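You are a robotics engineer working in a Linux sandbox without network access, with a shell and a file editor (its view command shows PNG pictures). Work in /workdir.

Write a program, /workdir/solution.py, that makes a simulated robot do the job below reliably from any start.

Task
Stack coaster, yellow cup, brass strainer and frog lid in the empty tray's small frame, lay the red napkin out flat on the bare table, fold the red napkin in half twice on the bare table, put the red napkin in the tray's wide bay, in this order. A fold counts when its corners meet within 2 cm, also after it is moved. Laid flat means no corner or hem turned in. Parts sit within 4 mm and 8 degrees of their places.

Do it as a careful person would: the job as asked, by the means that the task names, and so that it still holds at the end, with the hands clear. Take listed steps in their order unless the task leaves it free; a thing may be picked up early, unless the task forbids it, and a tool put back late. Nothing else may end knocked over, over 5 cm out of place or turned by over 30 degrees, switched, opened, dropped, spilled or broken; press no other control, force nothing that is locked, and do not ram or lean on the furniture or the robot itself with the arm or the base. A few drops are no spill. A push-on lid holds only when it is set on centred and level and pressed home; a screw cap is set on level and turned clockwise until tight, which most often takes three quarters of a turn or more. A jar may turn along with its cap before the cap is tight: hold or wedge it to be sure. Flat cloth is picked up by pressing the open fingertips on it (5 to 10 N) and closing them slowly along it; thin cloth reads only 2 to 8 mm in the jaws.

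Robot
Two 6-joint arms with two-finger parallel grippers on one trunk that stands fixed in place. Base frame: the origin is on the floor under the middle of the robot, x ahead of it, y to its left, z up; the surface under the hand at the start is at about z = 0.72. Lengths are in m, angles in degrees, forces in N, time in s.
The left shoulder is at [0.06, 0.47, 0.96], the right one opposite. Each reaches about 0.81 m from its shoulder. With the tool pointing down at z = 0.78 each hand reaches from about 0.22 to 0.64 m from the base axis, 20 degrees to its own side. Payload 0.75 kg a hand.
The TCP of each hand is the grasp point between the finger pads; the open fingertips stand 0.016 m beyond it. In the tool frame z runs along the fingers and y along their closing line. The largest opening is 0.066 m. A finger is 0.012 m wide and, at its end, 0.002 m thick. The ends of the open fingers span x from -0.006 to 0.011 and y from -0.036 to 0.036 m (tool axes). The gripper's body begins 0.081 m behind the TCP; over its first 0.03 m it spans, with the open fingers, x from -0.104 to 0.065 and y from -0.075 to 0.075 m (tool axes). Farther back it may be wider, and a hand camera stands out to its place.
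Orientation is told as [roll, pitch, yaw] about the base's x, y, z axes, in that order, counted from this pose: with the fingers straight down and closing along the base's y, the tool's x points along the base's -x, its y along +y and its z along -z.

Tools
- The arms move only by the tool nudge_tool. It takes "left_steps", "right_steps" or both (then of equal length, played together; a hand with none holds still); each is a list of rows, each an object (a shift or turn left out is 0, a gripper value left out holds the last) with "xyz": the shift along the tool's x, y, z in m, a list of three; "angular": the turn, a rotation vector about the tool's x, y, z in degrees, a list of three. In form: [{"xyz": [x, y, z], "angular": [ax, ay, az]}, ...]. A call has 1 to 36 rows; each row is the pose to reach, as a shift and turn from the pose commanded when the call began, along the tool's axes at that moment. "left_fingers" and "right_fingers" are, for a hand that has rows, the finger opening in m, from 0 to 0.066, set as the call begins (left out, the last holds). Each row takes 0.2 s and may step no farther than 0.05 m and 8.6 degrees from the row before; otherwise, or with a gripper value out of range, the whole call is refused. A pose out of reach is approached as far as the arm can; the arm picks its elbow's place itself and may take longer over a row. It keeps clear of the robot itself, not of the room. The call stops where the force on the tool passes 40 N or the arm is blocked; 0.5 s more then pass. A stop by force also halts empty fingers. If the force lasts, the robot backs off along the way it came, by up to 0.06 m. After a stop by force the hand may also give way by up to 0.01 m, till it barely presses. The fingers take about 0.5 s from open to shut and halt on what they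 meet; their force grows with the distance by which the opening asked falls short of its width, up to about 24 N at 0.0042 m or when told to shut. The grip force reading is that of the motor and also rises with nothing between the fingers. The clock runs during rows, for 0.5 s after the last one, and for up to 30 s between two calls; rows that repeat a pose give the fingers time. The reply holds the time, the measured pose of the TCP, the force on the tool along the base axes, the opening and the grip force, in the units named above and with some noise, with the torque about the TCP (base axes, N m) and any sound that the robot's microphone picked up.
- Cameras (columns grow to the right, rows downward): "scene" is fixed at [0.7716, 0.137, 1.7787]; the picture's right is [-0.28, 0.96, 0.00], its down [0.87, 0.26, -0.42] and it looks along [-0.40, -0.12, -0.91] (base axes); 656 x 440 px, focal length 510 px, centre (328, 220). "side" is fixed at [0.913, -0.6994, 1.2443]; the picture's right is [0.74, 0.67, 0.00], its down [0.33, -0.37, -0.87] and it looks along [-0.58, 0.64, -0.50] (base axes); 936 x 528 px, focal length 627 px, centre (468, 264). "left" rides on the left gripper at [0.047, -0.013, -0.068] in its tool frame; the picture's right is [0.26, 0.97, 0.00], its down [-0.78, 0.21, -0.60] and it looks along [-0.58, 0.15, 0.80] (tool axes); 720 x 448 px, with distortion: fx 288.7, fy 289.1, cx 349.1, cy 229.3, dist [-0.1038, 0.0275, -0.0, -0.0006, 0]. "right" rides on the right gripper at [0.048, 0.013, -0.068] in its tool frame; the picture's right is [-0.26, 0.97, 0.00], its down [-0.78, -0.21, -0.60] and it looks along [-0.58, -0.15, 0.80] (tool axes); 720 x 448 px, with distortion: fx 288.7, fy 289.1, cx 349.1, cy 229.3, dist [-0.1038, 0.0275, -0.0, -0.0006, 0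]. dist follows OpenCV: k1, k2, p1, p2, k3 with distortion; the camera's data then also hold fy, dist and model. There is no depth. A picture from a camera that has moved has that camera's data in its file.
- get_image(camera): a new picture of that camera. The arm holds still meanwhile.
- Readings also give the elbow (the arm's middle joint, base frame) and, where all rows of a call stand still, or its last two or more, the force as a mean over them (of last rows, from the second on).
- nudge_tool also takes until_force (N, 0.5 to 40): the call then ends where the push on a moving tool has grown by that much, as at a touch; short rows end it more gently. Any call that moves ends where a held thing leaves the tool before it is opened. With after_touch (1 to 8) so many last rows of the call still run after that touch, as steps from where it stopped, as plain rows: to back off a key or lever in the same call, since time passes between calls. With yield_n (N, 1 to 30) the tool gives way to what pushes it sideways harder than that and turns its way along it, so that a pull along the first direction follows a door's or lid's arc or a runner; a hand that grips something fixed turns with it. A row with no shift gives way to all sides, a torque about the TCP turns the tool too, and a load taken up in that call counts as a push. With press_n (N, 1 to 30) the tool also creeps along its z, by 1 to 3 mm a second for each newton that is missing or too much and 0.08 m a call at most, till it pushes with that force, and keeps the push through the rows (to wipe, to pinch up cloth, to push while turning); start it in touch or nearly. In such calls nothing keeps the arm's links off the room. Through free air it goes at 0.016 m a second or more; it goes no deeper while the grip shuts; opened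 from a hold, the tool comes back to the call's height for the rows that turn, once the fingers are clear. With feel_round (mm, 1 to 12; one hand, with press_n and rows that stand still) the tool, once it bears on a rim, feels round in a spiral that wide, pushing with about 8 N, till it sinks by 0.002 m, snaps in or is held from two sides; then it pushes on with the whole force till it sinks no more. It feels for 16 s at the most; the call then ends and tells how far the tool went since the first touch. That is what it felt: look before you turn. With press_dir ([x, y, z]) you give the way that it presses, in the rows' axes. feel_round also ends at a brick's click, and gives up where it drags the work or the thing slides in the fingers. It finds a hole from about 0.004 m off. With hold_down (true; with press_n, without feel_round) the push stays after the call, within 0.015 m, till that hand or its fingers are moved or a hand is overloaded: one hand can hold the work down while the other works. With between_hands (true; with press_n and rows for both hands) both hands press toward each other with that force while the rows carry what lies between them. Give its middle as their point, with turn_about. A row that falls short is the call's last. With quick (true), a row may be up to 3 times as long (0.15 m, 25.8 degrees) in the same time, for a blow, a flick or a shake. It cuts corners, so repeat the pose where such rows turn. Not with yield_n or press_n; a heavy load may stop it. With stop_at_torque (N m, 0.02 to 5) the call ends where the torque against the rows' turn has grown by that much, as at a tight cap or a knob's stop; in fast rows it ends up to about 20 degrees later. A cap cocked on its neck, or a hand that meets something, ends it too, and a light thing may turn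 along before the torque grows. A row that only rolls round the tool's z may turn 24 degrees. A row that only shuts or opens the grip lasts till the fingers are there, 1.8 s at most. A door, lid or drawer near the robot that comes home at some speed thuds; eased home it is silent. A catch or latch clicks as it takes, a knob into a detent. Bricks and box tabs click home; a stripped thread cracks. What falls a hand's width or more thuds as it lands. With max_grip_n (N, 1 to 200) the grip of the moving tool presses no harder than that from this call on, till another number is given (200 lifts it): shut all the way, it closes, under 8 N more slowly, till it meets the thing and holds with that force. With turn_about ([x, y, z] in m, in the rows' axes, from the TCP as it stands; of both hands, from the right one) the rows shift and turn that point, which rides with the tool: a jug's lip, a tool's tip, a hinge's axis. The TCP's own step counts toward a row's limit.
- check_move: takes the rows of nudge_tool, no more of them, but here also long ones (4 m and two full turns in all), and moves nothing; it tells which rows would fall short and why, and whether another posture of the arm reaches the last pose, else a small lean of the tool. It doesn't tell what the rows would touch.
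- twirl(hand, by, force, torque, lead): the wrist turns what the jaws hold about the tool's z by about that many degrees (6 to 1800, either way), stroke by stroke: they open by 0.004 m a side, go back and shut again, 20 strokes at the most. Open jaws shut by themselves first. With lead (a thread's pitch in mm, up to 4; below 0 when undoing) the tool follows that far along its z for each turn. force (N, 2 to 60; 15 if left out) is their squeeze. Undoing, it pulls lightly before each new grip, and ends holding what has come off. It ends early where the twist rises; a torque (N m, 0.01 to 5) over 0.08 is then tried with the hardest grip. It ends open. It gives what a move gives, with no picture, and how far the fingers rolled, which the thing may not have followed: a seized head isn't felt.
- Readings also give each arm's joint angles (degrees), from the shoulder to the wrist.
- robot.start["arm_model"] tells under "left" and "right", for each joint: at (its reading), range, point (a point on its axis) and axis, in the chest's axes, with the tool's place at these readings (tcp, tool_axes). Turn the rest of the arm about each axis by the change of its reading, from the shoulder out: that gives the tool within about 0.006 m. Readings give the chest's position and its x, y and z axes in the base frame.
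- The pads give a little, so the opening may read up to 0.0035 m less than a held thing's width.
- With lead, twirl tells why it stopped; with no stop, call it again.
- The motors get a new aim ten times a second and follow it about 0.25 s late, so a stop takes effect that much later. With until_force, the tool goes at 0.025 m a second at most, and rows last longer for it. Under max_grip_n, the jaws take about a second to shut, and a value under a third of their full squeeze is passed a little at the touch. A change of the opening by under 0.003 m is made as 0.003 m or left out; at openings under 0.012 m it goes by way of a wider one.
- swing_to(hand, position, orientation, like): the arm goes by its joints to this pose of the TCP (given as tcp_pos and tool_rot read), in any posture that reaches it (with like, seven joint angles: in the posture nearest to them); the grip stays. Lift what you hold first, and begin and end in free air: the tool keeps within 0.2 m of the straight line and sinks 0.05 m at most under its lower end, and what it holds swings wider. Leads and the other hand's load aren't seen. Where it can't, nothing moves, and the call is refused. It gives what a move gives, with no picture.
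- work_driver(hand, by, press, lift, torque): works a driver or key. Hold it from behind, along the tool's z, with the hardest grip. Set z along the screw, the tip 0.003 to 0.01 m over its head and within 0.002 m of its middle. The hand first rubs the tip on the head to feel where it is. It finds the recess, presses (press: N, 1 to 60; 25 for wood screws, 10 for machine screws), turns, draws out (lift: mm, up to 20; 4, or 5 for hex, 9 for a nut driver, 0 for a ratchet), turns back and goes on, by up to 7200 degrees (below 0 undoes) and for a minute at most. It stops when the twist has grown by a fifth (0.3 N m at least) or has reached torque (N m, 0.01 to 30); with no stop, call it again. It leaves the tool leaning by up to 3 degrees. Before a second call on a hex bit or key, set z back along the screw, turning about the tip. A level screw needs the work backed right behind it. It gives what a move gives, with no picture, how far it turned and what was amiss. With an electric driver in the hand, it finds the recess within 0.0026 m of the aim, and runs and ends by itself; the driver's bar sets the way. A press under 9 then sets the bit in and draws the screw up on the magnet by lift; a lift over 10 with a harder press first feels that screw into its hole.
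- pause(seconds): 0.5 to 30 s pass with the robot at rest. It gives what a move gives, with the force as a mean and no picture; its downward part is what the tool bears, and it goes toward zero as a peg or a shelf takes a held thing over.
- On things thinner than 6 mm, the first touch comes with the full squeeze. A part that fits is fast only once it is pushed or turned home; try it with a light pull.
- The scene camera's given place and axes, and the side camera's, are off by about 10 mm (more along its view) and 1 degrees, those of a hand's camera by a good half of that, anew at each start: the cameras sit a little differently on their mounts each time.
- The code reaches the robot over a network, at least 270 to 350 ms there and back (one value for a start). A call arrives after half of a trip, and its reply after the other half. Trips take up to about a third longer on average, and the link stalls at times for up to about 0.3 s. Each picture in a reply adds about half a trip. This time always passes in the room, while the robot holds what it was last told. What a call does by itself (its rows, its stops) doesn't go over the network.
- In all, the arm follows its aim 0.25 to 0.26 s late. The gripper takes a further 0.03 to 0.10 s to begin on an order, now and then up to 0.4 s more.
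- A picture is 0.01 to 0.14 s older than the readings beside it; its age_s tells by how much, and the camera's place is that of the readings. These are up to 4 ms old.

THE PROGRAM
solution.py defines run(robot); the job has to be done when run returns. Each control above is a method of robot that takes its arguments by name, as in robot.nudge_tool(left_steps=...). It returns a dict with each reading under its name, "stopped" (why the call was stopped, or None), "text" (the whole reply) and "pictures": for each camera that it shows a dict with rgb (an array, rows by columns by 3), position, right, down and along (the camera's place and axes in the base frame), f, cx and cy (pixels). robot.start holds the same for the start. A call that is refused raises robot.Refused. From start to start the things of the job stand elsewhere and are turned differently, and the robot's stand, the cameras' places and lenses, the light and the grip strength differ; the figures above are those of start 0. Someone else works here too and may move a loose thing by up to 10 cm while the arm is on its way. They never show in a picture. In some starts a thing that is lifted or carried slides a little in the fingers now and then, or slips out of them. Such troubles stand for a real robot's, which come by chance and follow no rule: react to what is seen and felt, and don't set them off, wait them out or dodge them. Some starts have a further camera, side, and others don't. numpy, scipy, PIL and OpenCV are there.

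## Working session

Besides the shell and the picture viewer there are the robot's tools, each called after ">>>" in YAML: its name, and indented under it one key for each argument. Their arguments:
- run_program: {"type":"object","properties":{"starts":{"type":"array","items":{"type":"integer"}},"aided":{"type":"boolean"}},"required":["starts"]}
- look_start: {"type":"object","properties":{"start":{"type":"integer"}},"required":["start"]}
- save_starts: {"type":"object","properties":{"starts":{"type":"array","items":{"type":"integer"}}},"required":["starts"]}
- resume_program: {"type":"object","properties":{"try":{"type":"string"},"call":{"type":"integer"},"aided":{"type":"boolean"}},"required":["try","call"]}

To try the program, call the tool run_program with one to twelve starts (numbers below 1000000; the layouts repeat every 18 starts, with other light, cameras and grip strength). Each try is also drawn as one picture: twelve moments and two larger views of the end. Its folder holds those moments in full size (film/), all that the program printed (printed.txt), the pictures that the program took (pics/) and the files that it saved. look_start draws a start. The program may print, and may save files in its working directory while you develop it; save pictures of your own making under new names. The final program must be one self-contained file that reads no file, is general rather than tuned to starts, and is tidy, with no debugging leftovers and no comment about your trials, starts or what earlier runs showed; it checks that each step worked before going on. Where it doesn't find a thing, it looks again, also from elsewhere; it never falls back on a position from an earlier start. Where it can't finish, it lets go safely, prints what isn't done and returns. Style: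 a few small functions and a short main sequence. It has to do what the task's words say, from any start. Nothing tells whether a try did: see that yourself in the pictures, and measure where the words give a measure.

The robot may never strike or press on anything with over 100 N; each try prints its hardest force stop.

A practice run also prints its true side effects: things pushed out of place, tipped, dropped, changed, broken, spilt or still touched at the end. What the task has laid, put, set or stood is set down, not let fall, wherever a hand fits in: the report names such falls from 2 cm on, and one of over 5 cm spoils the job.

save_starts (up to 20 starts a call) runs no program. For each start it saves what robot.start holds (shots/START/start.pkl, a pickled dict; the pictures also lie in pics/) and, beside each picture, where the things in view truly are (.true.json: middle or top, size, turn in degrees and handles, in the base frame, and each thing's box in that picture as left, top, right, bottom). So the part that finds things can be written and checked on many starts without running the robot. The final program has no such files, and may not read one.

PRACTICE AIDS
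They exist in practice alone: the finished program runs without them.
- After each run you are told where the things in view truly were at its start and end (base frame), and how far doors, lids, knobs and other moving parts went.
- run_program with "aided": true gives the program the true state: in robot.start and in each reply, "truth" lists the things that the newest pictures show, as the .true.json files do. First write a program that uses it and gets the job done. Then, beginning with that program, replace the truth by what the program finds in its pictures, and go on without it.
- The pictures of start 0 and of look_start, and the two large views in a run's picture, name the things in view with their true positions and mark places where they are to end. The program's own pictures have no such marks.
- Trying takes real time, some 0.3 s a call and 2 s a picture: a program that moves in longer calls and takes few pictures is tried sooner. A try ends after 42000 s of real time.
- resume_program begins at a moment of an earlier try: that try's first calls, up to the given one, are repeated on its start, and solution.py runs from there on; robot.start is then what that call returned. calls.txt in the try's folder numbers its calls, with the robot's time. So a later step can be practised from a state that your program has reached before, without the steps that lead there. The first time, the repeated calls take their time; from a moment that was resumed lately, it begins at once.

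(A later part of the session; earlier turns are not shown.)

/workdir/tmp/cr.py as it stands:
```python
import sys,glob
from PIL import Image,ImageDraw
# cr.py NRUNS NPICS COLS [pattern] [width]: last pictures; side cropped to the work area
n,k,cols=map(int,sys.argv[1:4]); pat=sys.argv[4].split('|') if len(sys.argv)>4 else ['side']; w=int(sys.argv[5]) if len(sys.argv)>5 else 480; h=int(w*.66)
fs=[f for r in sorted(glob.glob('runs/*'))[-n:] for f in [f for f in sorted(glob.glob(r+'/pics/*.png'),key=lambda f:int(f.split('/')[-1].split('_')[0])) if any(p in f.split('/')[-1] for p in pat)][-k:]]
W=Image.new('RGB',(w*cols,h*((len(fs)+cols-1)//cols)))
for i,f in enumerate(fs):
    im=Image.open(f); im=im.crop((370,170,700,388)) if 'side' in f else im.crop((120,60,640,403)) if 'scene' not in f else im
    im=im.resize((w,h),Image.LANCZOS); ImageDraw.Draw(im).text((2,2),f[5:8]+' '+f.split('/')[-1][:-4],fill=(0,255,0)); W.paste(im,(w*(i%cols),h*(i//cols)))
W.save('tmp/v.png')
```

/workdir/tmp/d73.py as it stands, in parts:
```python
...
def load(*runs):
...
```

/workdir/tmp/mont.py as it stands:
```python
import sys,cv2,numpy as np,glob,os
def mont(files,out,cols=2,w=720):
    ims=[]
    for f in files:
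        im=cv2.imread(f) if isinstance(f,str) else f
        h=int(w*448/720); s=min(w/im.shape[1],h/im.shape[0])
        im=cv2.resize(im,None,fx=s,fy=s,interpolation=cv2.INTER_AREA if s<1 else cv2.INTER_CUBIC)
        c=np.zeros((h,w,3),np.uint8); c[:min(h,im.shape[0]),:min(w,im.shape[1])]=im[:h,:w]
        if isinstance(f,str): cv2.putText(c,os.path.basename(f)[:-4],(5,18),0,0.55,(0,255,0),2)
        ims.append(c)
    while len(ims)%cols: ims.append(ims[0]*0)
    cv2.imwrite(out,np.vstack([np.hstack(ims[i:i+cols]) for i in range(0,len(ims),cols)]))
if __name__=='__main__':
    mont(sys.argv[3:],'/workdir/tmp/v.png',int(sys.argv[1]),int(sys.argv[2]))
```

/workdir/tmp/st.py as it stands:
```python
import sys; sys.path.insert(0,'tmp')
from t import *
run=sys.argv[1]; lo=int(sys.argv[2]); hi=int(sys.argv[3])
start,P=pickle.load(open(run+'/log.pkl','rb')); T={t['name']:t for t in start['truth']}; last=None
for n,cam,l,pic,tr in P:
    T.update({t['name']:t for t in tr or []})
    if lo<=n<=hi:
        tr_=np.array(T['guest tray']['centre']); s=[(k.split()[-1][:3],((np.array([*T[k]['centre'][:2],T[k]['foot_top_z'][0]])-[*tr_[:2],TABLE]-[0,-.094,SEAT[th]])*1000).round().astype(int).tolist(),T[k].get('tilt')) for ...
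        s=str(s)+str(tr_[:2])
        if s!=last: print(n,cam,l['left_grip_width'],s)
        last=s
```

```bash
cd /workdir && cat dev/hooks.py dev/st.py dev/log1.py dev/x11.py; cat build.sh
```

```text
# ---- dev hooks
import re, pickle, os, time, builtins, traceback
np.set_printoptions(precision=4,suppress=True,linewidth=200)
T0=time.time(); LOGF=open('dev.txt','w')
def log(*a):
    print(*a,file=LOGF); LOGF.flush()
class Spy:
    def __init__(s,robot):
        s.r=robot; s.start=robot.start; s.Refused=robot.Refused; s.n=0; s.T={}; s.last=robot.start; s.see(robot.start); s.pics=[]
    def see(s,r):
        for t in r.get('truth',[]) or []: s.T[t['name']]=t
    def nudge_tool(s,**k):
        s.n+=1; r=s.r.nudge_tool(**k); s.see(r); s.last=r
        hs=[h for h in ('left','right') if h+'_steps' in k]
        log(f"#{s.n} t={r['t']} rt={time.time()-T0:.0f}",len(k[hs[0]+'_steps']),{a:b for a,b in k.items() if 'steps' not in a},*[f"{h[0]}:{r[h+'_tcp_pos']}{r[h+'_tool_rot']} F{r[h+'_force']} w{r[h+'_grip_width']}" for h in hs],r['stopped'] or '',[l for l in r['text'].split('\n') if not re.match(r't:|(left|right)_(tcp_pos|tool_rot|force|torque|grip_width|grip_force|joint angles|elbow):|chest |stops so|\w+ joints allow',l)] or '')
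        return r
    def get_image(s,**k):
        s.n+=1; r=s.r.get_image(**k); s.see(r); log(f'#{s.n} pic',k)
        s.pics.append((s.n,k['camera'],{a:b for a,b in s.last.items() if a not in('pictures','arm_model')},{a:b for a,b in r['pictures'][k['camera']].items() if a!='rgb'},r.get('truth')))
        return r
    def __getattr__(s,a):
        def f(**k):
            s.n+=1; r=getattr(s.r,a)(**k); log(f'#{s.n}',a,r['text'][:300] if a=='check_move' else ''); return r
        return f
def load_cal(rig,run):
    for arm in rig.arms:
        p=pickle.load(open(f'/workdir/{run}/p2_{arm.side}.pkl','rb'))[0]
        arm.error=np.r_[p[:6],p[18:21],p[6:12]]
        arm.error[4]+=p[16]*0.0
def nap(R,*cams):
    for c in cams or ['scene']: R.get_image(camera=c)
    t=R.T['red napkin']; log('NAP',t['own_corners'],t['lies_open'],t['top_z']); return np.array(t['own_corners'])
JL=[]
_move=Rig.move
def _spy_move(self,*st,**k):
    pre={a:(a.joints.copy(),a.play.copy()) for a in st[0]}; ok=_move(self,*st,**k)
    for a,g in st[-1].items():
        log('   miss',a.side[0],((a.tip-g[:3,3])*1000).round(1))
    return ok
Rig.move=_spy_move
def devrig(robot,run='runs/003_start0',start=0):
    R=Spy(robot)
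    if 'arm_model' not in R.start:
        log('no arm model'); R.start=dict(R.start); R.start['arm_model']=pickle.load(open(f'/workdir/shots/{start}/start.pkl','rb'))['arm_model']
    rig=Rig(R)
    if run: load_cal(rig,run)
    import glob,json
    T={t['name']:t for f in glob.glob(f'/workdir/shots/{start}/pics/*.true.json') for t in json.load(open(f))['things']}
    t=np.array(T['guest tray']['centre']); d=T['bamboo dish']; room=rig.room
    room.put('tray',t,[.095,.14,.008]); room.put('stack',[t[0],t[1]-.0915,.775],[.026,.026,.055])
    room.put('dish',d['centre'],[.086,.086,.011],d['yaw']); room.put('crate',[t[0]+.115+.2,t[1]+.04+.2,.875],[.2,.2,.155])
    return R,rig
def diag(c,i):
    d=unit(unit((c[i-1]-c[i])*[1,1,0])+unit((c[(i+1)%4]-c[i])*[1,1,0])); return d
def sides(c): return (norm((c-np.roll(c,-1,0))[:,:2])*1000).round(), (norm((c-np.roll(c,2,0))[:2,:2])*1000).round()
def hview(R,arm): return View(R.get_image(camera=arm.side)['pictures'][arm.side],arm)
def redpts(v,h=.002):
    t=v.tints-v.mount.wood; m=((t[...,0]-t[...,1]>.3)&(v.rgb[...,0]>50)&(t[...,1]<.05)).astype(np.uint8); m=cv2.morphologyEx(m,cv2.MORPH_OPEN,np.ones((3,3)))
    cs=cv2.findContours(m,cv2.RETR_EXTERNAL,cv2.CHAIN_APPROX_NONE)[0]
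    return v.ground(max(cs,key=cv2.contourArea)[:,0],h)
def popq():
    L=open('/workdir/dev/q.txt').read().strip().split('\n'); open('/workdir/dev/q.txt','w').write('\n'.join(L[1:])+'\n'); log('RES Q',L[0]); return eval(L[0])
EDGE=.011; FLOOR={'left':.0005,'right':.005}
def cpose(p,yaw,lean):
    g=hand_pose(np.zeros(3),yaw,lean); return shifted(g,np.array(p)-apply(g,[EDGE,0,0]))
def spose(a,corner,yaw,lean,bite,z=0):
    for le in np.arange(lean,61,2.):
        inn=min(.017,.003/np.tan(np.radians(max(le,1))))
        g=cpose(at_height(np.array([corner[0],corner[1],0])+toward(yaw)*(bite-inn),FLOOR[a.side]+z),yaw,le)
        if norm(apply(g,[0,0,-.216])-a.shoulder)<.572: return g
    log('RES FAR',a.side,corner,yaw,z); return g
def up(G,z): return {a:shifted(g,UP*z) for a,g in G.items()}
def dsweep(R,rig,G,w=.05,press=6,pic=False,**k):
    rig.move(up(G,.06),up(G,.02),grip=w); rig.move(up(G,-.001),speed=.05,free=False)
    for a,g in G.items():
        d0=(a.tip-g[:3,3])*1000
        rig.press(a,press,3); d1=(a.tip-g[:3,3])*1000
        if pic: R.get_image(camera=a.side)
        rig.press(a,press,2,0)
        log('RES sweep',a.side,d0.round(),d1.round(),((a.tip-g[:3,3])*1000).round(),'w',a.width)
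        if pic: R.get_image(camera=a.side)
    return all(a.width>.0006 for a in G)
def pair(rig,mid,psi,half,z,lean,bite=.023,spread=45):
    """poses that put the held corners at mid +- half across heading psi"""
    mid=np.array([mid[0],mid[1],0]); le=lean if np.ndim(lean) else (lean,lean)
    return {a:spose(a,mid+s*half*toward(psi+90),psi-s*spread,l,bite,z) for a,s,l in zip(rig.arms,(1,-1),le)}
def seecorner(R,a,guess,yaw,h=.004,r=.05):
    P=redpts(hview(R,a),h); P=P[norm((P-guess)[:,:2])<r]; p=P[np.argmin(P@toward(yaw))]; log('RES see',a.side,((p-guess)*1000).round()[:2]); return p
def scenepts(R):
    return redpts(View(R.get_image(camera='scene')['pictures']['scene'],Stand()))
def span(rig): return norm(rig.left.tip-rig.right.tip)
def rpose(a,p,yaw,lean):
    """nearest pose in reach"""
    best=None
    for dy in (0,10,-10,20,-20,30,-30,40,-40):
        for le in np.arange(lean,50,3.):
            g=hand_pose(p,yaw+dy,le)
            if norm(apply(g,[0,0,-.216])-a.shoulder)<.57:
                cost=abs(dy)+1.2*(le-lean)
                if best is None or cost<best[0]: best=(cost,g)
                break
    if best is None: log('RES FAR',a.side,p); return g
    return best[1]
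def tips(rig,mid,psi,half,z,lean,spread=45):
    return {a:rpose(a,at_height(np.array([*mid[:2],0])+s*half*toward(psi+90),z+FLOOR[a.side]),psi-s*spread,lean) for a,s in zip(rig.arms,(1,-1))}
def spread4(c): return (max(norm(a-b) for a in c for b in c)*1000).round(), ((c-c.mean(0))*1000).round().tolist()
def tilted(tip,yaw,to,tilt):
    """heading yaw, fingers tilted toward heading `to`"""
    return frame(turn(-toward(to+90)*np.radians(tilt))@hand_pose(tip,yaw)[:3,:3],tip)
def mm(v): return (np.asarray(v)*1000).round().astype(int).tolist()
def loc(v,psi): return mm(np.asarray(v)@level([0,0,0],psi)[:3,:3])
def show(P):
    z=P[:3,2]; return f"hd{heading(P[:3,1])-90:.0f} t{np.degrees(np.arccos(min(1,-z[2]))):.0f}>{heading(z):.0f}"
_ease=Rig.ease
def _spy_ease(self,st,*a,**k):
    e,w=_ease(self,st,*a,**k); log('RES STRAIN' if w>.003 else '   ease',round(w*1000,1),[show(p) for p in e[-1].values()]); return e,w
Rig.ease=_spy_ease
def rolled(a,low,h,tilt,w,cam=1):
    """lower fingertip at low, pointing toward heading h"""
    v=toward(h)*np.cos(np.radians(tilt))+UP*np.sin(np.radians(tilt))
    return tilted(np.array(low)+v*(w/2+.002),h+90*cam,h,tilt)
NAMES={'guest tray':TRAY,'bamboo dish':DISH,'wooden coaster':COASTER,'yellow guest cup':CUP,'brass strainer':STRAINER,'frog lid':LID}

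TN={v:k for k,v in NAMES.items()}; SPY=[]
def tfoot(th):
    t=SPY[0].T.get(TN[th]); return np.array([*t['centre'][:2],t['foot_top_z'][0]]) if t else np.full(3,np.nan)
def trel(th):
    """true foot relative to the true seat"""
    t=SPY[0].T.get(TN[th]); return mm(tfoot(th)-tfoot(TRAY)-[0,-.094,SEAT[th]]),t.get('tilt'),round(wrap(t['yaw']+90,180),1) if th is COASTER else ''
def wrapfn(name,after):
    f=globals()[name]
    def g(*a,**k):
        try: r=f(*a,**k)
        except Trouble as e: log('RES',name,'Trouble',e); raise
        try: after(r,*a,**k)
        except Exception: log('RES hookerr',traceback.format_exc()[-300:])
        return r
    globals()[name]=g
def dump(R): pickle.dump(({k:v for k,v in R.start.items() if k!='pictures'},R.pics),open('log.pkl','wb'))
# ---- states and cloth logging
def skey(r): return f"/workdir/states/{r['t']:.1f}_{r['left_joint angles'][0]:.0f}_{r['right_joint angles'][1]:.0f}.pkl"
def save(rig,tag,**extra):
    R=SPY[0]; rig.stay(rig.arms); M=(*rig.arms,rig.stand)
    pickle.dump(dict(err=[a.error for a in M],poses=[th.pose for th in THINGS],boxes=rig.room.boxes,edge=rig.room.edge,woods=[a.wood for a in M],model=R.start['arm_model'],n=R.n,tag=tag,extra=extra,floor=[a.floor for a in rig.arms],play=[a.play for a in rig.arms],sent=[a.sent for a in rig.arms]),open(skey(R.last),'wb'))
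    log('RES state',tag,R.n)
def begin(robot,force=None):
    R=Spy(robot); SPY.append(R)
    if R.start['t']<1: return R,Rig(R),None,{}
    import glob
    key=lambda f:np.array([float(x) for x in f.split('/')[-1][:-4].split('_')])
    fs=sorted(glob.glob('/workdir/states/*.pkl'),key=lambda f:np.abs(key(f)-key(skey(R.start))).sum())
    if force: fs=glob.glob(f'/workdir/states/{force}*.pkl')
    log('state file',fs[0],skey(R.start))
    S=pickle.load(open(fs[0],'rb')); R.start=dict(R.start); R.start['arm_model']=S['model']; rig=Rig(R); R.n=S['n']
    for a,e,w in zip((*rig.arms,rig.stand),S['err'],S['woods']): a.error,a.wood=e,w
    for th,p in zip(THINGS,S['poses']): th.put(p)
    for a,p,s in zip(rig.arms,S.get('play',[]),S.get('sent',[])):
        if not force: a.play,a.sent=p,s
    for a,f in zip(rig.arms,S.get('floor',[])): a.floor=f
    rig.room.boxes,rig.room.edge=S['boxes'],S['edge']
    return R,rig,S['tag'],S['extra']
HAS={}
def tc(pic=True):
    """true corners in the model's frame"""
    R=SPY[0]
    if pic:
        if HAS.get('side',True):
            try: R.get_image(camera='side')
            except Exception: HAS['side']=False; R.n-=0
        if not HAS.get('side',True): R.get_image(camera='scene')
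    if 'red napkin' not in R.T: return np.zeros((4,3))
    g=(TRAY.place-tfoot(TRAY))*[1,1,0]
    return np.array(R.T['red napkin']['own_corners'])+np.nan_to_num(g)
def tn(): t=SPY[0].T.get('red napkin',{}); return t.get('lies_open'),t.get('top_z')
def sloc(st,v): v=np.asarray(v); return mm([v@st.along,v@st.across,v[2]])
def nearest(c,p): return int(np.argmin(norm((c-p)[:,:2])))
def wide(c): return int(max(norm(a-b) for a in c for b in c)*1000)
def h_draw(r,rig,site): c=tc(); log('RES heap',mm(c-site),tn())
wrapfn('draw_out',h_draw)
def h_over(r,rig,h=None):
    c=tc(False); log('RES  overview area',round(r.area,4),tn())
wrapfn('overview',h_over)
def h_close(r,rig,corners,w):
    c=tc(False); log('RES  close',r and [(a.side[0],nearest(c,t[0]),mm(t[0]-c[nearest(c,t[0])]),round(t[1])) for a,t in r.items()])
wrapfn('close_ups',h_close)
def h_sweep(r,rig,goals,w):
    c=tc(); log('RES  sweep',r,[(a.side[0],a.width,show(g),mm(a.tip-g[:3,3]),[mm((p-a.tip)@a.pose[:3,:3]) for p in c if norm(p-a.tip)<.05]) for a,g in goals.items()])
wrapfn('sweep',h_sweep)
def h_spread(r,rig,site): c=tc(); log('RES spread',sides(c),tn())
wrapfn('spread',h_spread)
def h_trail(r,rig,site):
    o=Outline(rig.look(), site + [SIDE / 2, 0, 0], .22); f=[o.tip_near(site + [.25, side * SIDE / 2, 0], .05, span=16, widest=115) for side in (1, -1)]
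    log('RES trails',r,all(f) and mm([norm(f[0][0]-f[1][0])]+[norm(t[0]-a.tip) for t,a in zip(f,rig.arms)]))
wrapfn('trails_flat',h_trail)
def h_lay(r,rig): c=tc(False); log('RES laid',mm(norm(r-np.roll(r,1,0))),mm(norm(r-np.roll(r,2,0))[:2]),'true',*sides(c),tn(),[mm(p-c[nearest(c,p)])[:2] for p in r])
wrapfn('lay_out',h_lay)
def h_plan(r,rig): log('RES strip',r.origin[:2],r.yaw,r.side); HAS['strip']=r
wrapfn('plan_strip',h_plan)
def h_hang(r,rig,start,st): c=tc(); log('RES half',round(r,4),[a.width for a in rig.arms])
wrapfn('hang_and_land',h_hang)
def h_lower(r,rig,g,w):
    c=tc(False); st=HAS['strip']; log('RES lower',[(sloc(st,p-st.origin)[:2],sloc(st,p-c[nearest(c,p)])[:2],'SAME'*int(norm(p-q)<1e-9)) for p,q in zip(r,g)]); HAS['low']=[nearest(c,p) for p in r]
wrapfn('lower_corners',h_lower)
TOPS=[]
def top(view,st,h=.003):
    a,c=np.meshgrid(np.arange(-.03,.31,.0006),np.arange(.04,-.18,-.0006)); pts=st.origin+a[...,None]*st.along+c[...,None]*st.across+UP*h
    im=sample(view.rgb,view.project(pts)).copy()
    for x in np.arange(0,.3,.05): cv2.line(im,(int((x+.03)/.0006),0),(int((x+.03)/.0006),400),(0,255,0),1)
    for y in np.arange(0,-.16,-.05): cv2.line(im,(0,int((.04-y)/.0006)),(600,int((.04-y)/.0006)),(0,255,0),1)
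    TOPS.append(im); cv2.imwrite(f'top{len(TOPS)}.png',im[...,::-1])
def order4(st,c):
    i=np.argsort(c@st.along); n=sorted(i[:2],key=lambda k:c[k,2]); f=sorted(i[2:],key=lambda k:c[k,2]); return [n[1],n[0],f[0],f[1]]
def rel(st,c,o): return [sloc(st,p-o) for p in c]
def h_f1(r,rig,corners):
    if r is None: return log('RES F1 none')
    c=tc(); out=[]
    for b in HAS['low'][::-r.side]:
        t=min((i for i in range(4) if i not in HAS['low']),key=lambda i:norm(c[i]-c[b])); out.append((sloc(r,c[b]-r.origin),sloc(r,c[t]-c[b])))
    log('RES F1 (bottom, top-bottom) near',*out[0],'far',*out[1],round(r.yaw))
wrapfn('fold_once',h_f1)
def h_sides(r,rig,st,sign):
    c=tc(False); HAS.setdefault('o',order4(st,c)); log('RES side',sign,sloc(st,r.mean(0)-st.origin)[:2],HAS['ends'][-1],rel(st,c[HAS['o']],st.origin) if sign>0 else '')
wrapfn('middle_of',h_sides)
def h_mid(r,rig,st,sd): O,C=st.arms(rig); rig.look(O); c=tc(); HAS.setdefault('o',order4(st,c)); log('RES middle',r,O.width,C.width,sloc(st,O.tip-sd[0].mean(0)),sloc(st,C.tip-sd[1].mean(0)),rel(st,c[HAS['o']],O.tip))
wrapfn('pinch_middle',h_mid)
def h_f2(r,rig,st,sd=None):
    if r is None: return log('RES F2 none')
    c=tc(); fl=Strip([0,0],0,st.side); log('RES F2',wide(c),rel(fl,c[HAS['o']],at_height(c.mean(0),0)),sloc(fl,c.mean(0)-r))
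    park(rig); top(rig.look(),Strip(c.mean(0)-[.2,0,0],0,st.side))
wrapfn('fold_again',h_f2)
def dg(c,o,yaw): return mm((c[HAS['o']]-o)@level([0,0,0],yaw)[:3,:3])
def h_oc(r,rig,g,out): c=tc(False); log('RES  corner',mm(r-g)[:2],dg(c,r,out))
wrapfn('open_corner',h_oc)
def h_lp(r,rig,corner,yaw): c=tc(); log('RES PACKET',r,wide(c),dg(c,corner,yaw),tn())
wrapfn('lay_packet',h_lp)
def h_stow(r,rig,tip,out): park(rig); rig.look(); c=tc(); log('RES STOW',r,wide(c),mm(c[np.argsort(c[:,2])]-apply(TRAY.pose,[0,.044,0])))
wrapfn('stow',h_stow)

def DBG(rig,st,name):
    O,C=st.arms(rig); rig.look(O); c=tc(); HAS.setdefault('o',order4(st,c)); log('RES',name,O.width,C.width,sloc(st,O.tip-st.origin),sloc(st,C.tip-st.origin),rel(st,c[HAS['o']],st.origin))
def variant(robot):
    r=np.random.default_rng(int(robot.start['pictures']['scene']['rgb'].sum())); return dict(fin=int(r.integers(2)))
def run(robot):
    global HOLD
    P.update(popq() if robot.start['t']>1 else {}); STOP=P.get('stop')
    if robot.start['t']<1: P.update(variant(robot)); log('RES P',P)
    R,rig,tag,X=begin(robot,P.get('force'))
    try:
        if tag is None:
            survey(rig)
            for p in PARTS: stack(rig,p)
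            park(rig); rig.look(); log('RES final',[trel(p)[:2] for p in PARTS]); tag='stacked'; save(rig,tag)
        if tag=='stacked' and STOP=='heap':
            draw_out(rig,lay_site(rig.room)); log('RES site',lay_site(rig.room),rig.room.edge,rig.right.tip); o=overview(rig); save(rig,'stacked'); return dump(R)
        if tag=='stacked' and STOP!=tag:
            X['corners']=lay_out(rig); tag='laid'; save(rig,tag,**X)
        if tag=='laid' and STOP!=tag:
            st=fold_once(rig,X['corners'])
            if st is None: raise Trouble('f1')
            X['strip']=(st.origin,st.yaw,st.side); tag='once'; save(rig,tag,**X)
        if tag=='once' and STOP!=tag:
            st=Strip(*X['strip']); X['far']=fold_again(rig,st,X.get('sides'))
            if X['far'] is None: raise Trouble('f2')
            tag='twice'; save(rig,tag,**X)
        if tag=='twice' and STOP!=tag:
            st=Strip(*X['strip'])
            if not gather(rig,X['far'],45*st.side): raise Trouble('gather')
            tag='even'; save(rig,tag,**X)
        if tag=='even' and STOP!=tag:
            st=Strip(*X['strip']); stow(rig,X['far'],45*st.side); save(rig,'stowed',**X)
    except Trouble as e: log('RES Trouble',e); tc()
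    except Exception: log('RES Error',traceback.format_exc()[-600:])
    dump(R)
#!/bin/sh
# usage: build.sh [dev main]; without argument: the final program
cd /workdir
if [ -n "$1" ]; then cat src/*.py dev/hooks.py "$@" > solution.py; else cat src/*.py > solution.py; fi
python3 -m py_compile solution.py && wc -l solution.py
```

```bash
cd /workdir && for d in runs/09[5-9]_* runs/10*_* runs/11[01]_*; do f=$d/dev.txt; [ -f $f ] && grep -H -E "^RES (F2|PACKET|STOW|Q)" $f | cut -c6-200; done | head -70; grep -h -E "^RES (state|middle|F2|F1|side)" runs/131_start3[67]/dev.txt runs/131_start4[12]/dev.txt | cut -c1-220
```

```text
095_start1/dev.txt:RES Q dict(w=.06,v=1,edge=0,iron=.006,inc=.008,**{'in':.004})
095_start1/dev.txt:RES F2 38 [[-2, 14, 5], [-1, 14, 1], [-3, -3, 8], [5, -24, 3]]
096_start1/dev.txt:RES Q dict(w=.06,v=1,edge=0,inc=.016,**{'in':.004})
096_start1/dev.txt:RES F2 56 [[23, 20, 2], [-15, -4, 1], [-27, -7, 1], [20, -10, 5]]
097_start1/dev.txt:RES Q dict()
097_start1/dev.txt:RES F2 29 [[-15, 9, 6], [11, 7, 4], [3, -14, 2], [1, -1, 6]] [-7, 5, 5]
097_start1/dev.txt:RES STOW True 17 [[45, -46, 15], [45, -56, 17], [50, -48, 25], [55, -56, 26]]
098_start1/dev.txt:RES Q dict()
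098_start1/dev.txt:RES F2 51 [[-19, 22, 4], [-8, -22, 4], [17, -15, 5], [10, 16, 1]] [1, -34, 4]
098_start1/dev.txt:RES STOW True 76 [[25, -12, 9], [68, -41, 10], [79, -66, 17], [65, -53, 24]]
099_start1/dev.txt:RES Q dict(w=.04)
099_start1/dev.txt:RES F2 155 [[-34, 56, 5], [16, -2, 1], [22, -89, 1], [-4, 36, 1]] [23, -75, 2]
099_start1/dev.txt:RES STOW False 155 [[75, -327, 1], [55, -365, 1], [81, -240, 1], [25, -385, 5]]
100_start1/dev.txt:RES Q dict(stop='twice',lift=.025)
100_start1/dev.txt:RES F2 45 [[-21, 10, 2], [16, -16, 1], [2, -2, 1], [1, 10, 2]] [-6, -21, 2]
101_start1/dev.txt:RES Q dict(stop='twice')
101_start1/dev.txt:RES F2 none
102_start1/dev.txt:RES Q {'stop':'twice','from':.006}
102_start1/dev.txt:RES F2 116 [[-45, 58, 16], [27, -17, 1], [15, -42, 9], [5, 1, 2]] [16, -55, 7]
103_start1/dev.txt:RES Q dict(stop='twice')
103_start1/dev.txt:RES F2 91 [[-51, -32, 1], [33, 5, 1], [6, 5, 2], [13, 22, 1]] [-17, -24, 1]
104_start1/dev.txt:RES Q dict(stop='twice',seed=.035,lift=.055,gw=.05,slack=.015)
104_start1/dev.txt:RES F2 59 [[-33, 7, 1], [11, -22, 9], [24, -11, 3], [-1, 25, 1]] [-9, -22, 3]
105_start1/dev.txt:RES Q dict(stop='twice')
106_start1/dev.txt:RES Q dict(stop='twice',both=1)
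107_start1/dev.txt:RES Q dict(stop='twice',both=1)
108_start1/dev.txt:RES Q {'both':1,'f':15}
109_start1/dev.txt:RES Q {'both':1,'in':.022}
110_start1/dev.txt:RES Q {'both':1,'in':.022,'f':15}
111_start1/dev.txt:RES Q {}
111_start1/dev.txt:RES F2 49 [[-27, 10, 8], [-2, 17, 5], [12, -13, 1], [16, -13, 1]] [-19, 3, 4]
111_start1/dev.txt:RES STOW True 207 [[71, -68, 11], [-25, 98, 16], [-84, -1, 16], [78, -82, 24]]
RES state stacked 135
RES state laid 182
RES F1 (bottom, top-bottom) near [0, 5, 1] [0, 1, 16] far [270, 3, 1] [-16, -8, 1] 12
RES state once 215
RES side -1 [126, -140] [-18, 253] 
RES side 1 [139, -3] [-7, 270] [[-5, 0, 13], [-1, 5, 1], [273, -4, 1], [258, -13, 2]]
RES state once 241
RES middle True 0.0076 0.004 [0, -38, 4] [4, 22, 4] [[-118, 36, -1], [-114, 37, -5], [101, 48, -5], [91, 36, -4]]
RES F2 74 [[-14, 0, 1], [25, -37, 2], [-8, 30, 1], [-3, 8, 1]] [-20, 7, 1]
RES state twice 272
RES state even 289
RES state stowed 309
RES state stacked 212
RES state laid 260
RES F1 (bottom, top-bottom) near [-1, 5, 1] [13, 15, 7] far [272, 6, 1] [-5, -17, 1] 10
RES state once 294
RES side -1 [132, -136] [-13, 262] 
RES side 1 [140, 1] [-7, 270] [[6, 14, 6], [-7, -2, 1], [270, 3, 1], [264, -14, 2]]
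RES state once 324
RES middle True 0.0031 0.0039 [2, -36, 4] [6, 21, 3] [[-106, 37, -3], [-123, 14, -5], [116, 38, -5], [102, 30, -4]]
RES F2 58 [[-14, 5, 1], [15, -39, 2], [5, 19, 1], [-6, 14, 2]] [7, -13, 2]
RES state twice 352
RES state even 369
RES state stowed 390
RES state stacked 135
RES state laid 198
RES F1 (bottom, top-bottom) near [-4, 8, 4] [19, 4, -3] far [261, -3, 0] [14, -11, 28] -10
RES state once 230
RES side -1 [143, -129] [-3, 272] 
RES side 1 [145, 11] [-5, 279] [[-7, 3, 5], [7, 5, 1], [261, 10, 1], [275, -11, 18]]
RES state once 260
RES middle True 0.0036 0.0036 [3, -34, 6] [1, 24, 3] [[-124, 30, -5], [-108, 28, -6], [92, 36, -7], [103, 22, 8]]
RES F2 32 [[14, 2, 1], [-18, 2, 1], [-7, 0, 3], [9, -5, 18]] [-13, -3, 6]
RES state twice 288
RES state even 305
RES state stowed 326
RES state stacked 131
RES state laid 180
RES F1 (bottom, top-bottom) near [-2, 5, 1] [11, 11, 10] far [274, 3, 1] [-8, -11, 1] -3
RES state once 212
RES side -1 [131, -140] [-14, 260] 
RES side 1 [144, -3] [-2, 275] [[3, 6, 7], [-2, 4, 1], [275, -3, 1], [267, -14, 2]]
RES state once 242
RES middle True 0.0036 0.0044 [3, -35, 5] [3, 24, 3] [[-109, 41, -4], [-116, 39, -6], [105, 40, -6], [96, 30, -5]]
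RES F2 53 [[-17, -1, 1], [22, -29, 5], [2, 21, 1], [-6, 10, 2]] [-24, 13, 2]
RES state twice 273
RES state even 291
RES state stowed 312
```

```bash
cd /workdir && cat src/c_vision.py | head -120; python3 - <<'E'
import json,glob
f=glob.glob('/workdir/shots/0/pics/*scene*.true.json')[0]
for t in json.load(open(f))['things']:
    if 'napkin' in t['name']: print(t)
E
```

```text
# ---------------------------------------------------------------- pictures

class Stand:
    """The scene camera's mount: its shift and turn from the given place."""

    SPREAD = np.array([.015] * 3 + [.025] * 3)
    side = "scene"

    def __init__(self):
        self.error, self.wood = np.zeros(6), None


class View:
    """One picture, and the way between its pixels and the base frame."""

    def __init__(self, picture, mount, others=()):
        self.rgb, self.mount = np.asarray(picture["rgb"]), mount
        axes = np.array([picture["right"], picture["down"], picture["along"]]).T
        self.given = frame(Rotation.from_matrix(axes).as_matrix(), picture["position"])
        self.lens = np.array([[picture["f"], 0, picture["cx"]],
                              [0, picture.get("fy", picture["f"]), picture["cy"]], [0, 0, 1.0]])
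        self.warp = np.array(picture.get("dist", np.zeros(5)), float)
        self.clear = np.ones(self.rgb.shape[:2], np.float32)
        if isinstance(mount, Arm):
            self.joints, self.width = mount.joints, mount.width
            self.given = np.linalg.inv(mount.read) @ self.given
        self.known = None
        self.mask_arms(others)
        soft = cv2.GaussianBlur(self.rgb.astype(np.float32), (0, 0), 0.7)
        logs = np.log(soft + 8)
        self.warmth = (soft[..., 0] - soft[..., 2]) / (soft.sum(2) + 10)
        self.tints = np.dstack([logs[..., 0] - logs[..., 1], logs[..., 1] - logs[..., 2], np.log(soft.mean(2) + 8)])
        if mount.wood is None:
            tints, seen = self.from_above(grid([.36, -.4], [.7, .3], .005), wood=0)
            bright = tints[seen][tints[seen][:, 2] > np.percentile(tints[seen][:, 2], 40)]
            mount.wood = np.median(bright, 0)

    def poses(self):
        """The poses of the hand, if any, and of the camera, with the mount's errors as now known."""
        error = self.mount.error
        if self.known is None or (self.known[0] != error).any():
            hand = self.mount.true_pose(self.joints, error) if isinstance(self.mount, Arm) else np.eye(4)
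            self.known = error.copy(), hand, hand @ nudged(self.given, error[-6:])
        return self.known[1:]

    hand = property(lambda self: self.poses()[0])
    pose = property(lambda self: self.poses()[1])

    def shows(self, point, within=9.0):
        """Whether a point falls on the picture; for a hand's camera, also whether it is this near."""
        near = norm(point - self.pose[:3, 3]) < within or isinstance(self.mount, Stand)
        return near and bool(np.all(np.abs(self.project(point) / self.clear.shape[::-1] - 0.5) < 0.55))

    def mask_arms(self, others):
        """Marks the pixels that the camera's own fingers or the other arms may cover."""
        eye = self.pose[:3, 3]
        if isinstance(self.mount, Arm):
            for side in (-1, 1):
                outline = [(x, side * (self.width / 2 + y), -back) for back, x0, x1, y1 in FINGER
                           for x in (x0, x1) for y in (-.002, y1)]
                pixels = self.project(apply(self.hand, outline)).astype(np.int32)
                cv2.fillConvexPoly(self.clear, cv2.convexHull(pixels), 0)
        for arm in others:
            for ball, radius in zip(*arm.outline()):
                if (ball - eye) @ self.pose[:3, 2] > 0.5 * norm(ball - eye):
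                    size = self.lens[0, 0] * (radius + 0.003) / ((ball - eye) @ self.pose[:3, 2])
                    cv2.circle(self.clear, self.project(ball).astype(int).tolist(), int(size), 0, -1)

    def without(self, *things):
        """The same picture with these things masked."""
        view = copy.copy(self)
        view.clear = self.clear.copy()
        for thing in things:
            pixels = self.project(apply(thing.pose, thing.hull * [1.1, 1.1, 1])).astype(np.int32)
            cv2.fillConvexPoly(view.clear, cv2.convexHull(pixels), 0)
        return view

    def project(self, points):
        """Pixels of points; those far outside the field of view stay far outside."""
        seen = (np.asarray(points) - self.pose[:3, 3]) @ self.pose[:3, :3]
        depth = np.maximum(seen[..., 2], 1e-3)
        x, y = seen[..., 0] / depth, seen[..., 1] / depth
        k1, k2, p1, p2, k3 = self.warp
        r = np.minimum(x * x + y * y, 4)
        gain = 1 + r * (k1 + r * (k2 + r * k3))
        u = x * gain + 2 * p1 * x * y + p2 * (r + 2 * x * x)
        v = y * gain + 2 * p2 * x * y + p1 * (r + 2 * y * y)
        return np.stack([u, v], -1) * self.lens[[0, 1], [0, 1]] + self.lens[:2, 2]

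    def rays(self, pixels):
        pixels = np.asarray(pixels, float).reshape(-1, 1, 2)
        flat = cv2.undistortPointsIter(pixels, self.lens, self.warp, None, None, (3, 30, 1e-9))[:, 0]
        return unit(np.c_[flat, np.ones(len(flat))] @ self.pose[:3, :3].T)

    def ground(self, pixels, height=0.0):
        """Where the pixels' rays meet a level plane this high over the table."""
        rays, eye = self.rays(pixels), self.pose[:3, 3]
        return eye + rays * ((TABLE + height - eye[2]) / np.minimum(rays[:, 2], -1e-3))[:, None]

    def from_above(self, points, wood=None):
        """The tints at a grid of points, less those of the table's wood, and which points are in sight.

        Tints are the logs of red over green, of green over blue and of the brightness.
        """
        pixels = self.project(points)
        return sample(self.tints, pixels) - (self.mount.wood if wood is None else wood), sample(self.clear, pixels) > .99


# A finger's outline: distance from its tip, extent along the tool's x, thickness.
FINGER = ((-.002, -.008, .008, .004), (.02, -.011, .013, .014), (.045, -.018, .018, .03), (.07, -.024, .021, .035))


def sample(image, pixels):
    pixels = np.clip(pixels, -9, 9999).astype(np.float32)
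    return cv2.remap(image, pixels[..., 0], pixels[..., 1], cv2.INTER_LINEAR)


def grid(low, high, cell, height=0.0):
{'name': 'red napkin', 'centre': [0.399, -0.296, 0.738], 'corners': [[0.481, -0.365, 0.725], [0.466, -0.215, 0.73], [0.32, -0.225, 0.735], [0.323, -0.365, 0.748]], 'top_z': 0.766, 'own_corners': [[0.318, -0.228, 0.749], [0.323, -0.365, 0.748], [0.481, -0.365, 0.725], [0.466, -0.215, 0.73]], 'lies_open': 0.31, 'box': [167, 176, 246, 249]}
```

```bash
cd /workdir && ls runs/131_start36 runs/131_start36/pics | tail -40; grep -n -E "RES|^#" runs/131_start42/dev.txt | sed -n '/RES state once 242/,/RES state twice/p' | cut -c1-330
```

```text
250_side.json
250_side.png
256_right.json
256_right.png
266_right.json
266_right.png
269_right.json
269_right.png
271_right.json
271_right.png
274_left.json
274_left.png
276_left.json
276_left.png
278_left.json
278_left.png
301_left.json
301_left.png
302_side.json
302_side.png
309_side.json
309_side.png
312_scene.json
312_scene.png
316_left.json
316_left.png
322_side.json
322_side.png
330_side.json
330_side.png
333_left.json
333_left.png
339_side.json
339_side.png
348_side.json
348_side.png
350_scene.json
350_scene.png
351_side.json
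351_side.png
507:RES state once 242
510:#243 t=482.9 rt=818 22 {'max_grip_n': 200, 'left_fingers': 0.064, 'right_fingers': 0.064} l:[0.4257, 0.074, 0.786][2.8, -30.0, -95.2] F[0.0, 0.2, 3.7] w0.064 r:[0.3992, -0.0176, 0.78][-3.4, -29.4, 88.2] F[-6.2, -5.7, 3.2] w0.066  
513:#244 t=484.0 rt=818 1 {} l:[0.4245, 0.0719, 0.773][2.8, -30.1, -95.7] F[-5.5, 5.2, 3.2] w0.064  
515:#245 t=485.7 rt=820 4 {} l:[0.4241, 0.072, 0.7426][2.7, -29.8, -95.5] F[-5.2, 3.8, 4.6] w0.064  
517:#246 t=487.2 rt=825 3 {'press_n': 10, 'press_dir': [0.5011736923062424, 0.0004897710100764546, 0.8653465723422529]} l:[0.4282, 0.0685, 0.7409][3.4, -30.5, -95.1] F[-5.5, 4.9, 12.5] w0.0642  ['left_mean force: [-5.38, 5.2, 9.01]', 'right_mean force: [-4.18, -4.78, 3.33]']
518:#247 t=488.5 rt=830 2 {} l:[0.4186, 0.0836, 0.7591][2.1, -29.0, -95.1] F[6.4, -5.9, -7.7] w0.064  
520:#248 t=490.0 rt=831 3 {} l:[0.4208, 0.0789, 0.7462][2.6, -29.5, -95.3] F[-5.8, 4.7, 4.6] w0.064  
522:#249 t=491.5 rt=834 3 {'press_n': 10, 'press_dir': [0.4968068026480941, 0.0018502768754379444, 0.8678591921032247]} l:[0.4246, 0.075, 0.741][3.2, -30.2, -95.5] F[-6.1, 5.8, 10.8] w0.0641  ['left_mean force: [-5.43, 4.96, 7.04]', 'right_mean force: [-3.58, -3.68, 2.86]']
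523:#250 t=492.6 rt=837 1 {} r:[0.402, -0.0195, 0.774][-3.7, -29.9, 88.0] F[0.2, 1.1, 3.9] w0.066  
525:#251 t=494.9 rt=843 4 {} r:[0.4019, -0.0165, 0.7435][-4.2, -29.8, 88.6] F[-3.5, -4.0, 3.2] w0.063  
527:#252 t=496.4 rt=847 3 {'press_n': 10, 'press_dir': [0.5009946131537429, 0.004094171764156142, 0.8654407174084755]} r:[0.4046, -0.0121, 0.7416][-4.3, -30.7, 87.9] F[-5.5, -5.8, 12.9] w0.0632  ['left_mean force: [-4.64, 4.54, 9.93]', 'right_mean force: [-4.82, -5.76, 9.18]']
528:#253 t=497.7 rt=851 2 {} r:[0.3959, -0.0305, 0.7622][-3.6, -28.6, 88.6] F[7.2, 7.2, -6.9] w0.063  
530:#254 t=499.2 rt=856 3 {} r:[0.3961, -0.024, 0.7462][-4.1, -29.7, 88.7] F[-4.9, -6.0, 4.0] w0.063  
532:#255 t=500.7 rt=861 3 {'press_n': 10, 'press_dir': [0.4997426797750127, 0.002871818030196645, 0.8661691559230741]} r:[0.3992, -0.0196, 0.7412][-4.2, -30.5, 88.3] F[-5.7, -6.6, 11.2] w0.0631  ['left_mean force: [-3.86, 3.69, 9.81]', 'right_mean force: [-4.95, -6.17, 7.35]']
533:#256 t=502.1 rt=866 2 {} r:[0.397, -0.0293, 0.7625][-3.5, -28.9, 88.2] F[4.2, 5.0, -6.7] w0.063  
535:#257 t=503.6 rt=869 3 {} r:[0.3992, -0.0219, 0.7486][-4.2, -29.7, 88.7] F[-4.8, -5.3, 4.4] w0.063  
537:#258 t=505.1 rt=874 3 {'press_n': 10, 'press_dir': [0.4996800024290361, 0.004291571637683187, 0.8661994444614919]} r:[0.4008, -0.0175, 0.7415][-4.3, -30.7, 88.4] F[-4.4, -6.8, 9.4] w0.0631  ['left_mean force: [-3.0, 3.58, 9.76]', 'right_mean force: [-5.03, -5.73, 6.44]']
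538:#259 t=507.7 rt=885 2 {'press_n': 10, 'press_dir': [0.5115377215453732, -0.008316715666219525, 0.8592205721912717], 'left_fingers': 0.04, 'right_fingers': 0.04} l:[0.4265, 0.0713, 0.7408][3.5, -30.9, -95.4] F[-2.8, 3.1, 12.1] w0.0384 r:[0.4019, -0.0149, 0.7412][-4.4, -31.2, 88.1] F[-4.5, -6.0, 13.4] w0.0382  ['left_mean forc
539:#260 t=509.4 rt=893 2 {'press_n': 10, 'press_dir': [0.5194199885954272, -0.011044465266499721, 0.8544477135755599], 'left_fingers': 0.02, 'right_fingers': 0.02} l:[0.4262, 0.0708, 0.7408][3.6, -30.9, -95.5] F[-3.3, 2.5, 11.1] w0.0205 r:[0.4021, -0.0133, 0.7413][-5.0, -31.1, 89.0] F[-5.3, -4.0, 11.8] w0.0193  ['left_mean forc
540:#261 t=515.3 rt=935 1 {'left_fingers': 0.0, 'right_fingers': 0.0} l:[0.427, 0.071, 0.7406][4.1, -31.0, -96.0] F[-1.5, 0.6, 13.4] w0.0036 r:[0.4026, -0.012, 0.741][-5.4, -31.6, 89.4] F[-0.9, -1.4, 11.8] w0.0044  ['left_mean force: [-0.85, 1.05, 12.56]', 'right_mean force: [-1.68, -1.71, 11.8]']
541:#262 pic {'camera': 'left'}
542:#263 pic {'camera': 'side'}
543:RES middle True 0.0036 0.0044 [3, -35, 5] [3, 24, 3] [[-109, 41, -4], [-116, 39, -6], [105, 40, -6], [96, 30, -5]]
545:#264 t=519.4 rt=961 10 {} l:[0.4241, 0.075, 0.8661][3.2, -30.2, -95.5] F[0.9, -1.5, -5.5] w0.0034 r:[0.4008, -0.0172, 0.8652][-4.7, -30.5, 89.3] F[0.8, 1.4, -5.1] w0.0043  
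549:#265 t=522.3 rt=973 10 {} l:[0.528, 0.0431, 0.8694][15.4, -32.8, -89.6] F[-0.6, 0.3, 3.3] w0.0034 r:[0.5282, -0.0434, 0.8679][-16.0, -29.1, 106.3] F[-0.7, 0.1, 2.3] w0.0043  
553:#266 t=528.4 rt=997 24 {} l:[0.2972, 0.0332, 0.7625][23.1, -21.0, -88.4] F[-0.1, 0.0, 3.1] w0.0034 r:[0.3059, -0.047, 0.7562][-23.1, -35.8, 129.0] F[1.2, 1.4, 2.6] w0.0043  
556:#267 t=529.7 rt=1002 1 {'left_fingers': 0.025, 'right_fingers': 0.025} l:[0.297, 0.033, 0.7619][23.4, -21.1, -89.2] F[-0.1, -1.8, 2.7] w0.0253 r:[0.3049, -0.0472, 0.7556][-23.0, -36.0, 128.8] F[1.0, 0.4, 2.6] w0.0253  ['left_mean force: [0.17, -1.12, 2.65]', 'right_mean force: [0.68, 1.0, 2.87]']
558:#268 t=531.5 rt=1007 4 {} l:[0.2917, 0.0326, 0.7903][23.5, -21.2, -89.7] F[2.9, -6.8, -6.0] w0.0253 r:[0.299, -0.047, 0.7838][-23.0, -36.1, 128.7] F[5.6, 4.9, -6.9] w0.0253  
562:#269 t=532.8 rt=1009 2 {} l:[0.2942, 0.0314, 0.8405][24.3, -21.5, -89.7] F[1.2, -0.7, -5.5] w0.0253 r:[0.3005, -0.0451, 0.8337][-23.5, -36.2, 128.9] F[-0.3, -0.4, -5.2] w0.0253  
565:#270 pic {'camera': 'side'}
566:RES F2 53 [[-17, -1, 1], [22, -29, 5], [2, 21, 1], [-6, 10, 2]] [-24, 13, 2]
568:#271 t=538.0 rt=1013 18 {'left_fingers': 0.066, 'right_fingers': 0.066} l:[0.1598, 0.2123, 0.9903][0.6, -2.6, -71.4] F[2.5, -7.2, 0.6] w0.066 r:[0.1601, -0.2148, 0.9907][-2.1, -1.7, 74.1] F[1.3, 0.7, -4.8] w0.066  
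571:#272 pic {'camera': 'scene'}
572:#273 t=539.7 rt=1015 1 {} l:[0.1596, 0.2126, 0.9902][0.6, -2.6, -71.4] F[2.9, -6.9, 1.0] w0.066 r:[0.1602, -0.2146, 0.9911][-2.1, -1.7, 74.1] F[1.4, 2.2, -4.0] w0.066  ['left_mean force: [2.47, -6.53, -0.05]', 'right_mean force: [1.23, 1.64, -4.56]']
573:RES state twice 273
```

```bash
cd /workdir && python3 tmp/mont.py 3 600 runs/131_start36/top1.png runs/131_start37/top1.png runs/131_start42/top1.png; cat r.sh v2.sh
```

```text
#!/bin/sh
cd /workdir; for r in $(ls -d runs/* | tail -$1); do echo $r; grep -E "^RES|Error|Trouble|blocked|out of reach" $r/dev.txt $r/printed.txt -h | cut -c1-240; done; python3 tmp/cr.py "$@"
#!/bin/sh
# v2.sh NRUNS NSIDE : RES lines, last scene picture and last side pictures of each run
cd /workdir; date; R=$(ls runs | tail -$1); for r in $R; do echo $r; grep RES runs/$r/dev.txt | grep -v "overview\|  close"| cut -c1-200; done
python3 tmp/sc.py x "$R" "-1" none 300; python3 - $2 $R <<'P'
import sys,glob
from PIL import Image
k=int(sys.argv[1]); R=sys.argv[2:]; a=Image.open('tmp/v.png'); W=Image.new('RGB',(300+360*k,300*len(R)))
for i,r in enumerate(R):
    W.paste(a.crop((300*(i%6),300*(i//6),300*(i%6)+300,300*(i//6)+300)),(0,300*i))
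    fs=sorted(glob.glob(f'runs/{r}/pics/*_side.png'),key=lambda f:int(f.split('/')[-1].split('_')[0]))[-k:] if k else []
    for j,f in enumerate(fs): W.paste(Image.open(f).crop((300,90,660,390)),(300+360*j,300*i))
W.save('tmp/v.png')
P
```

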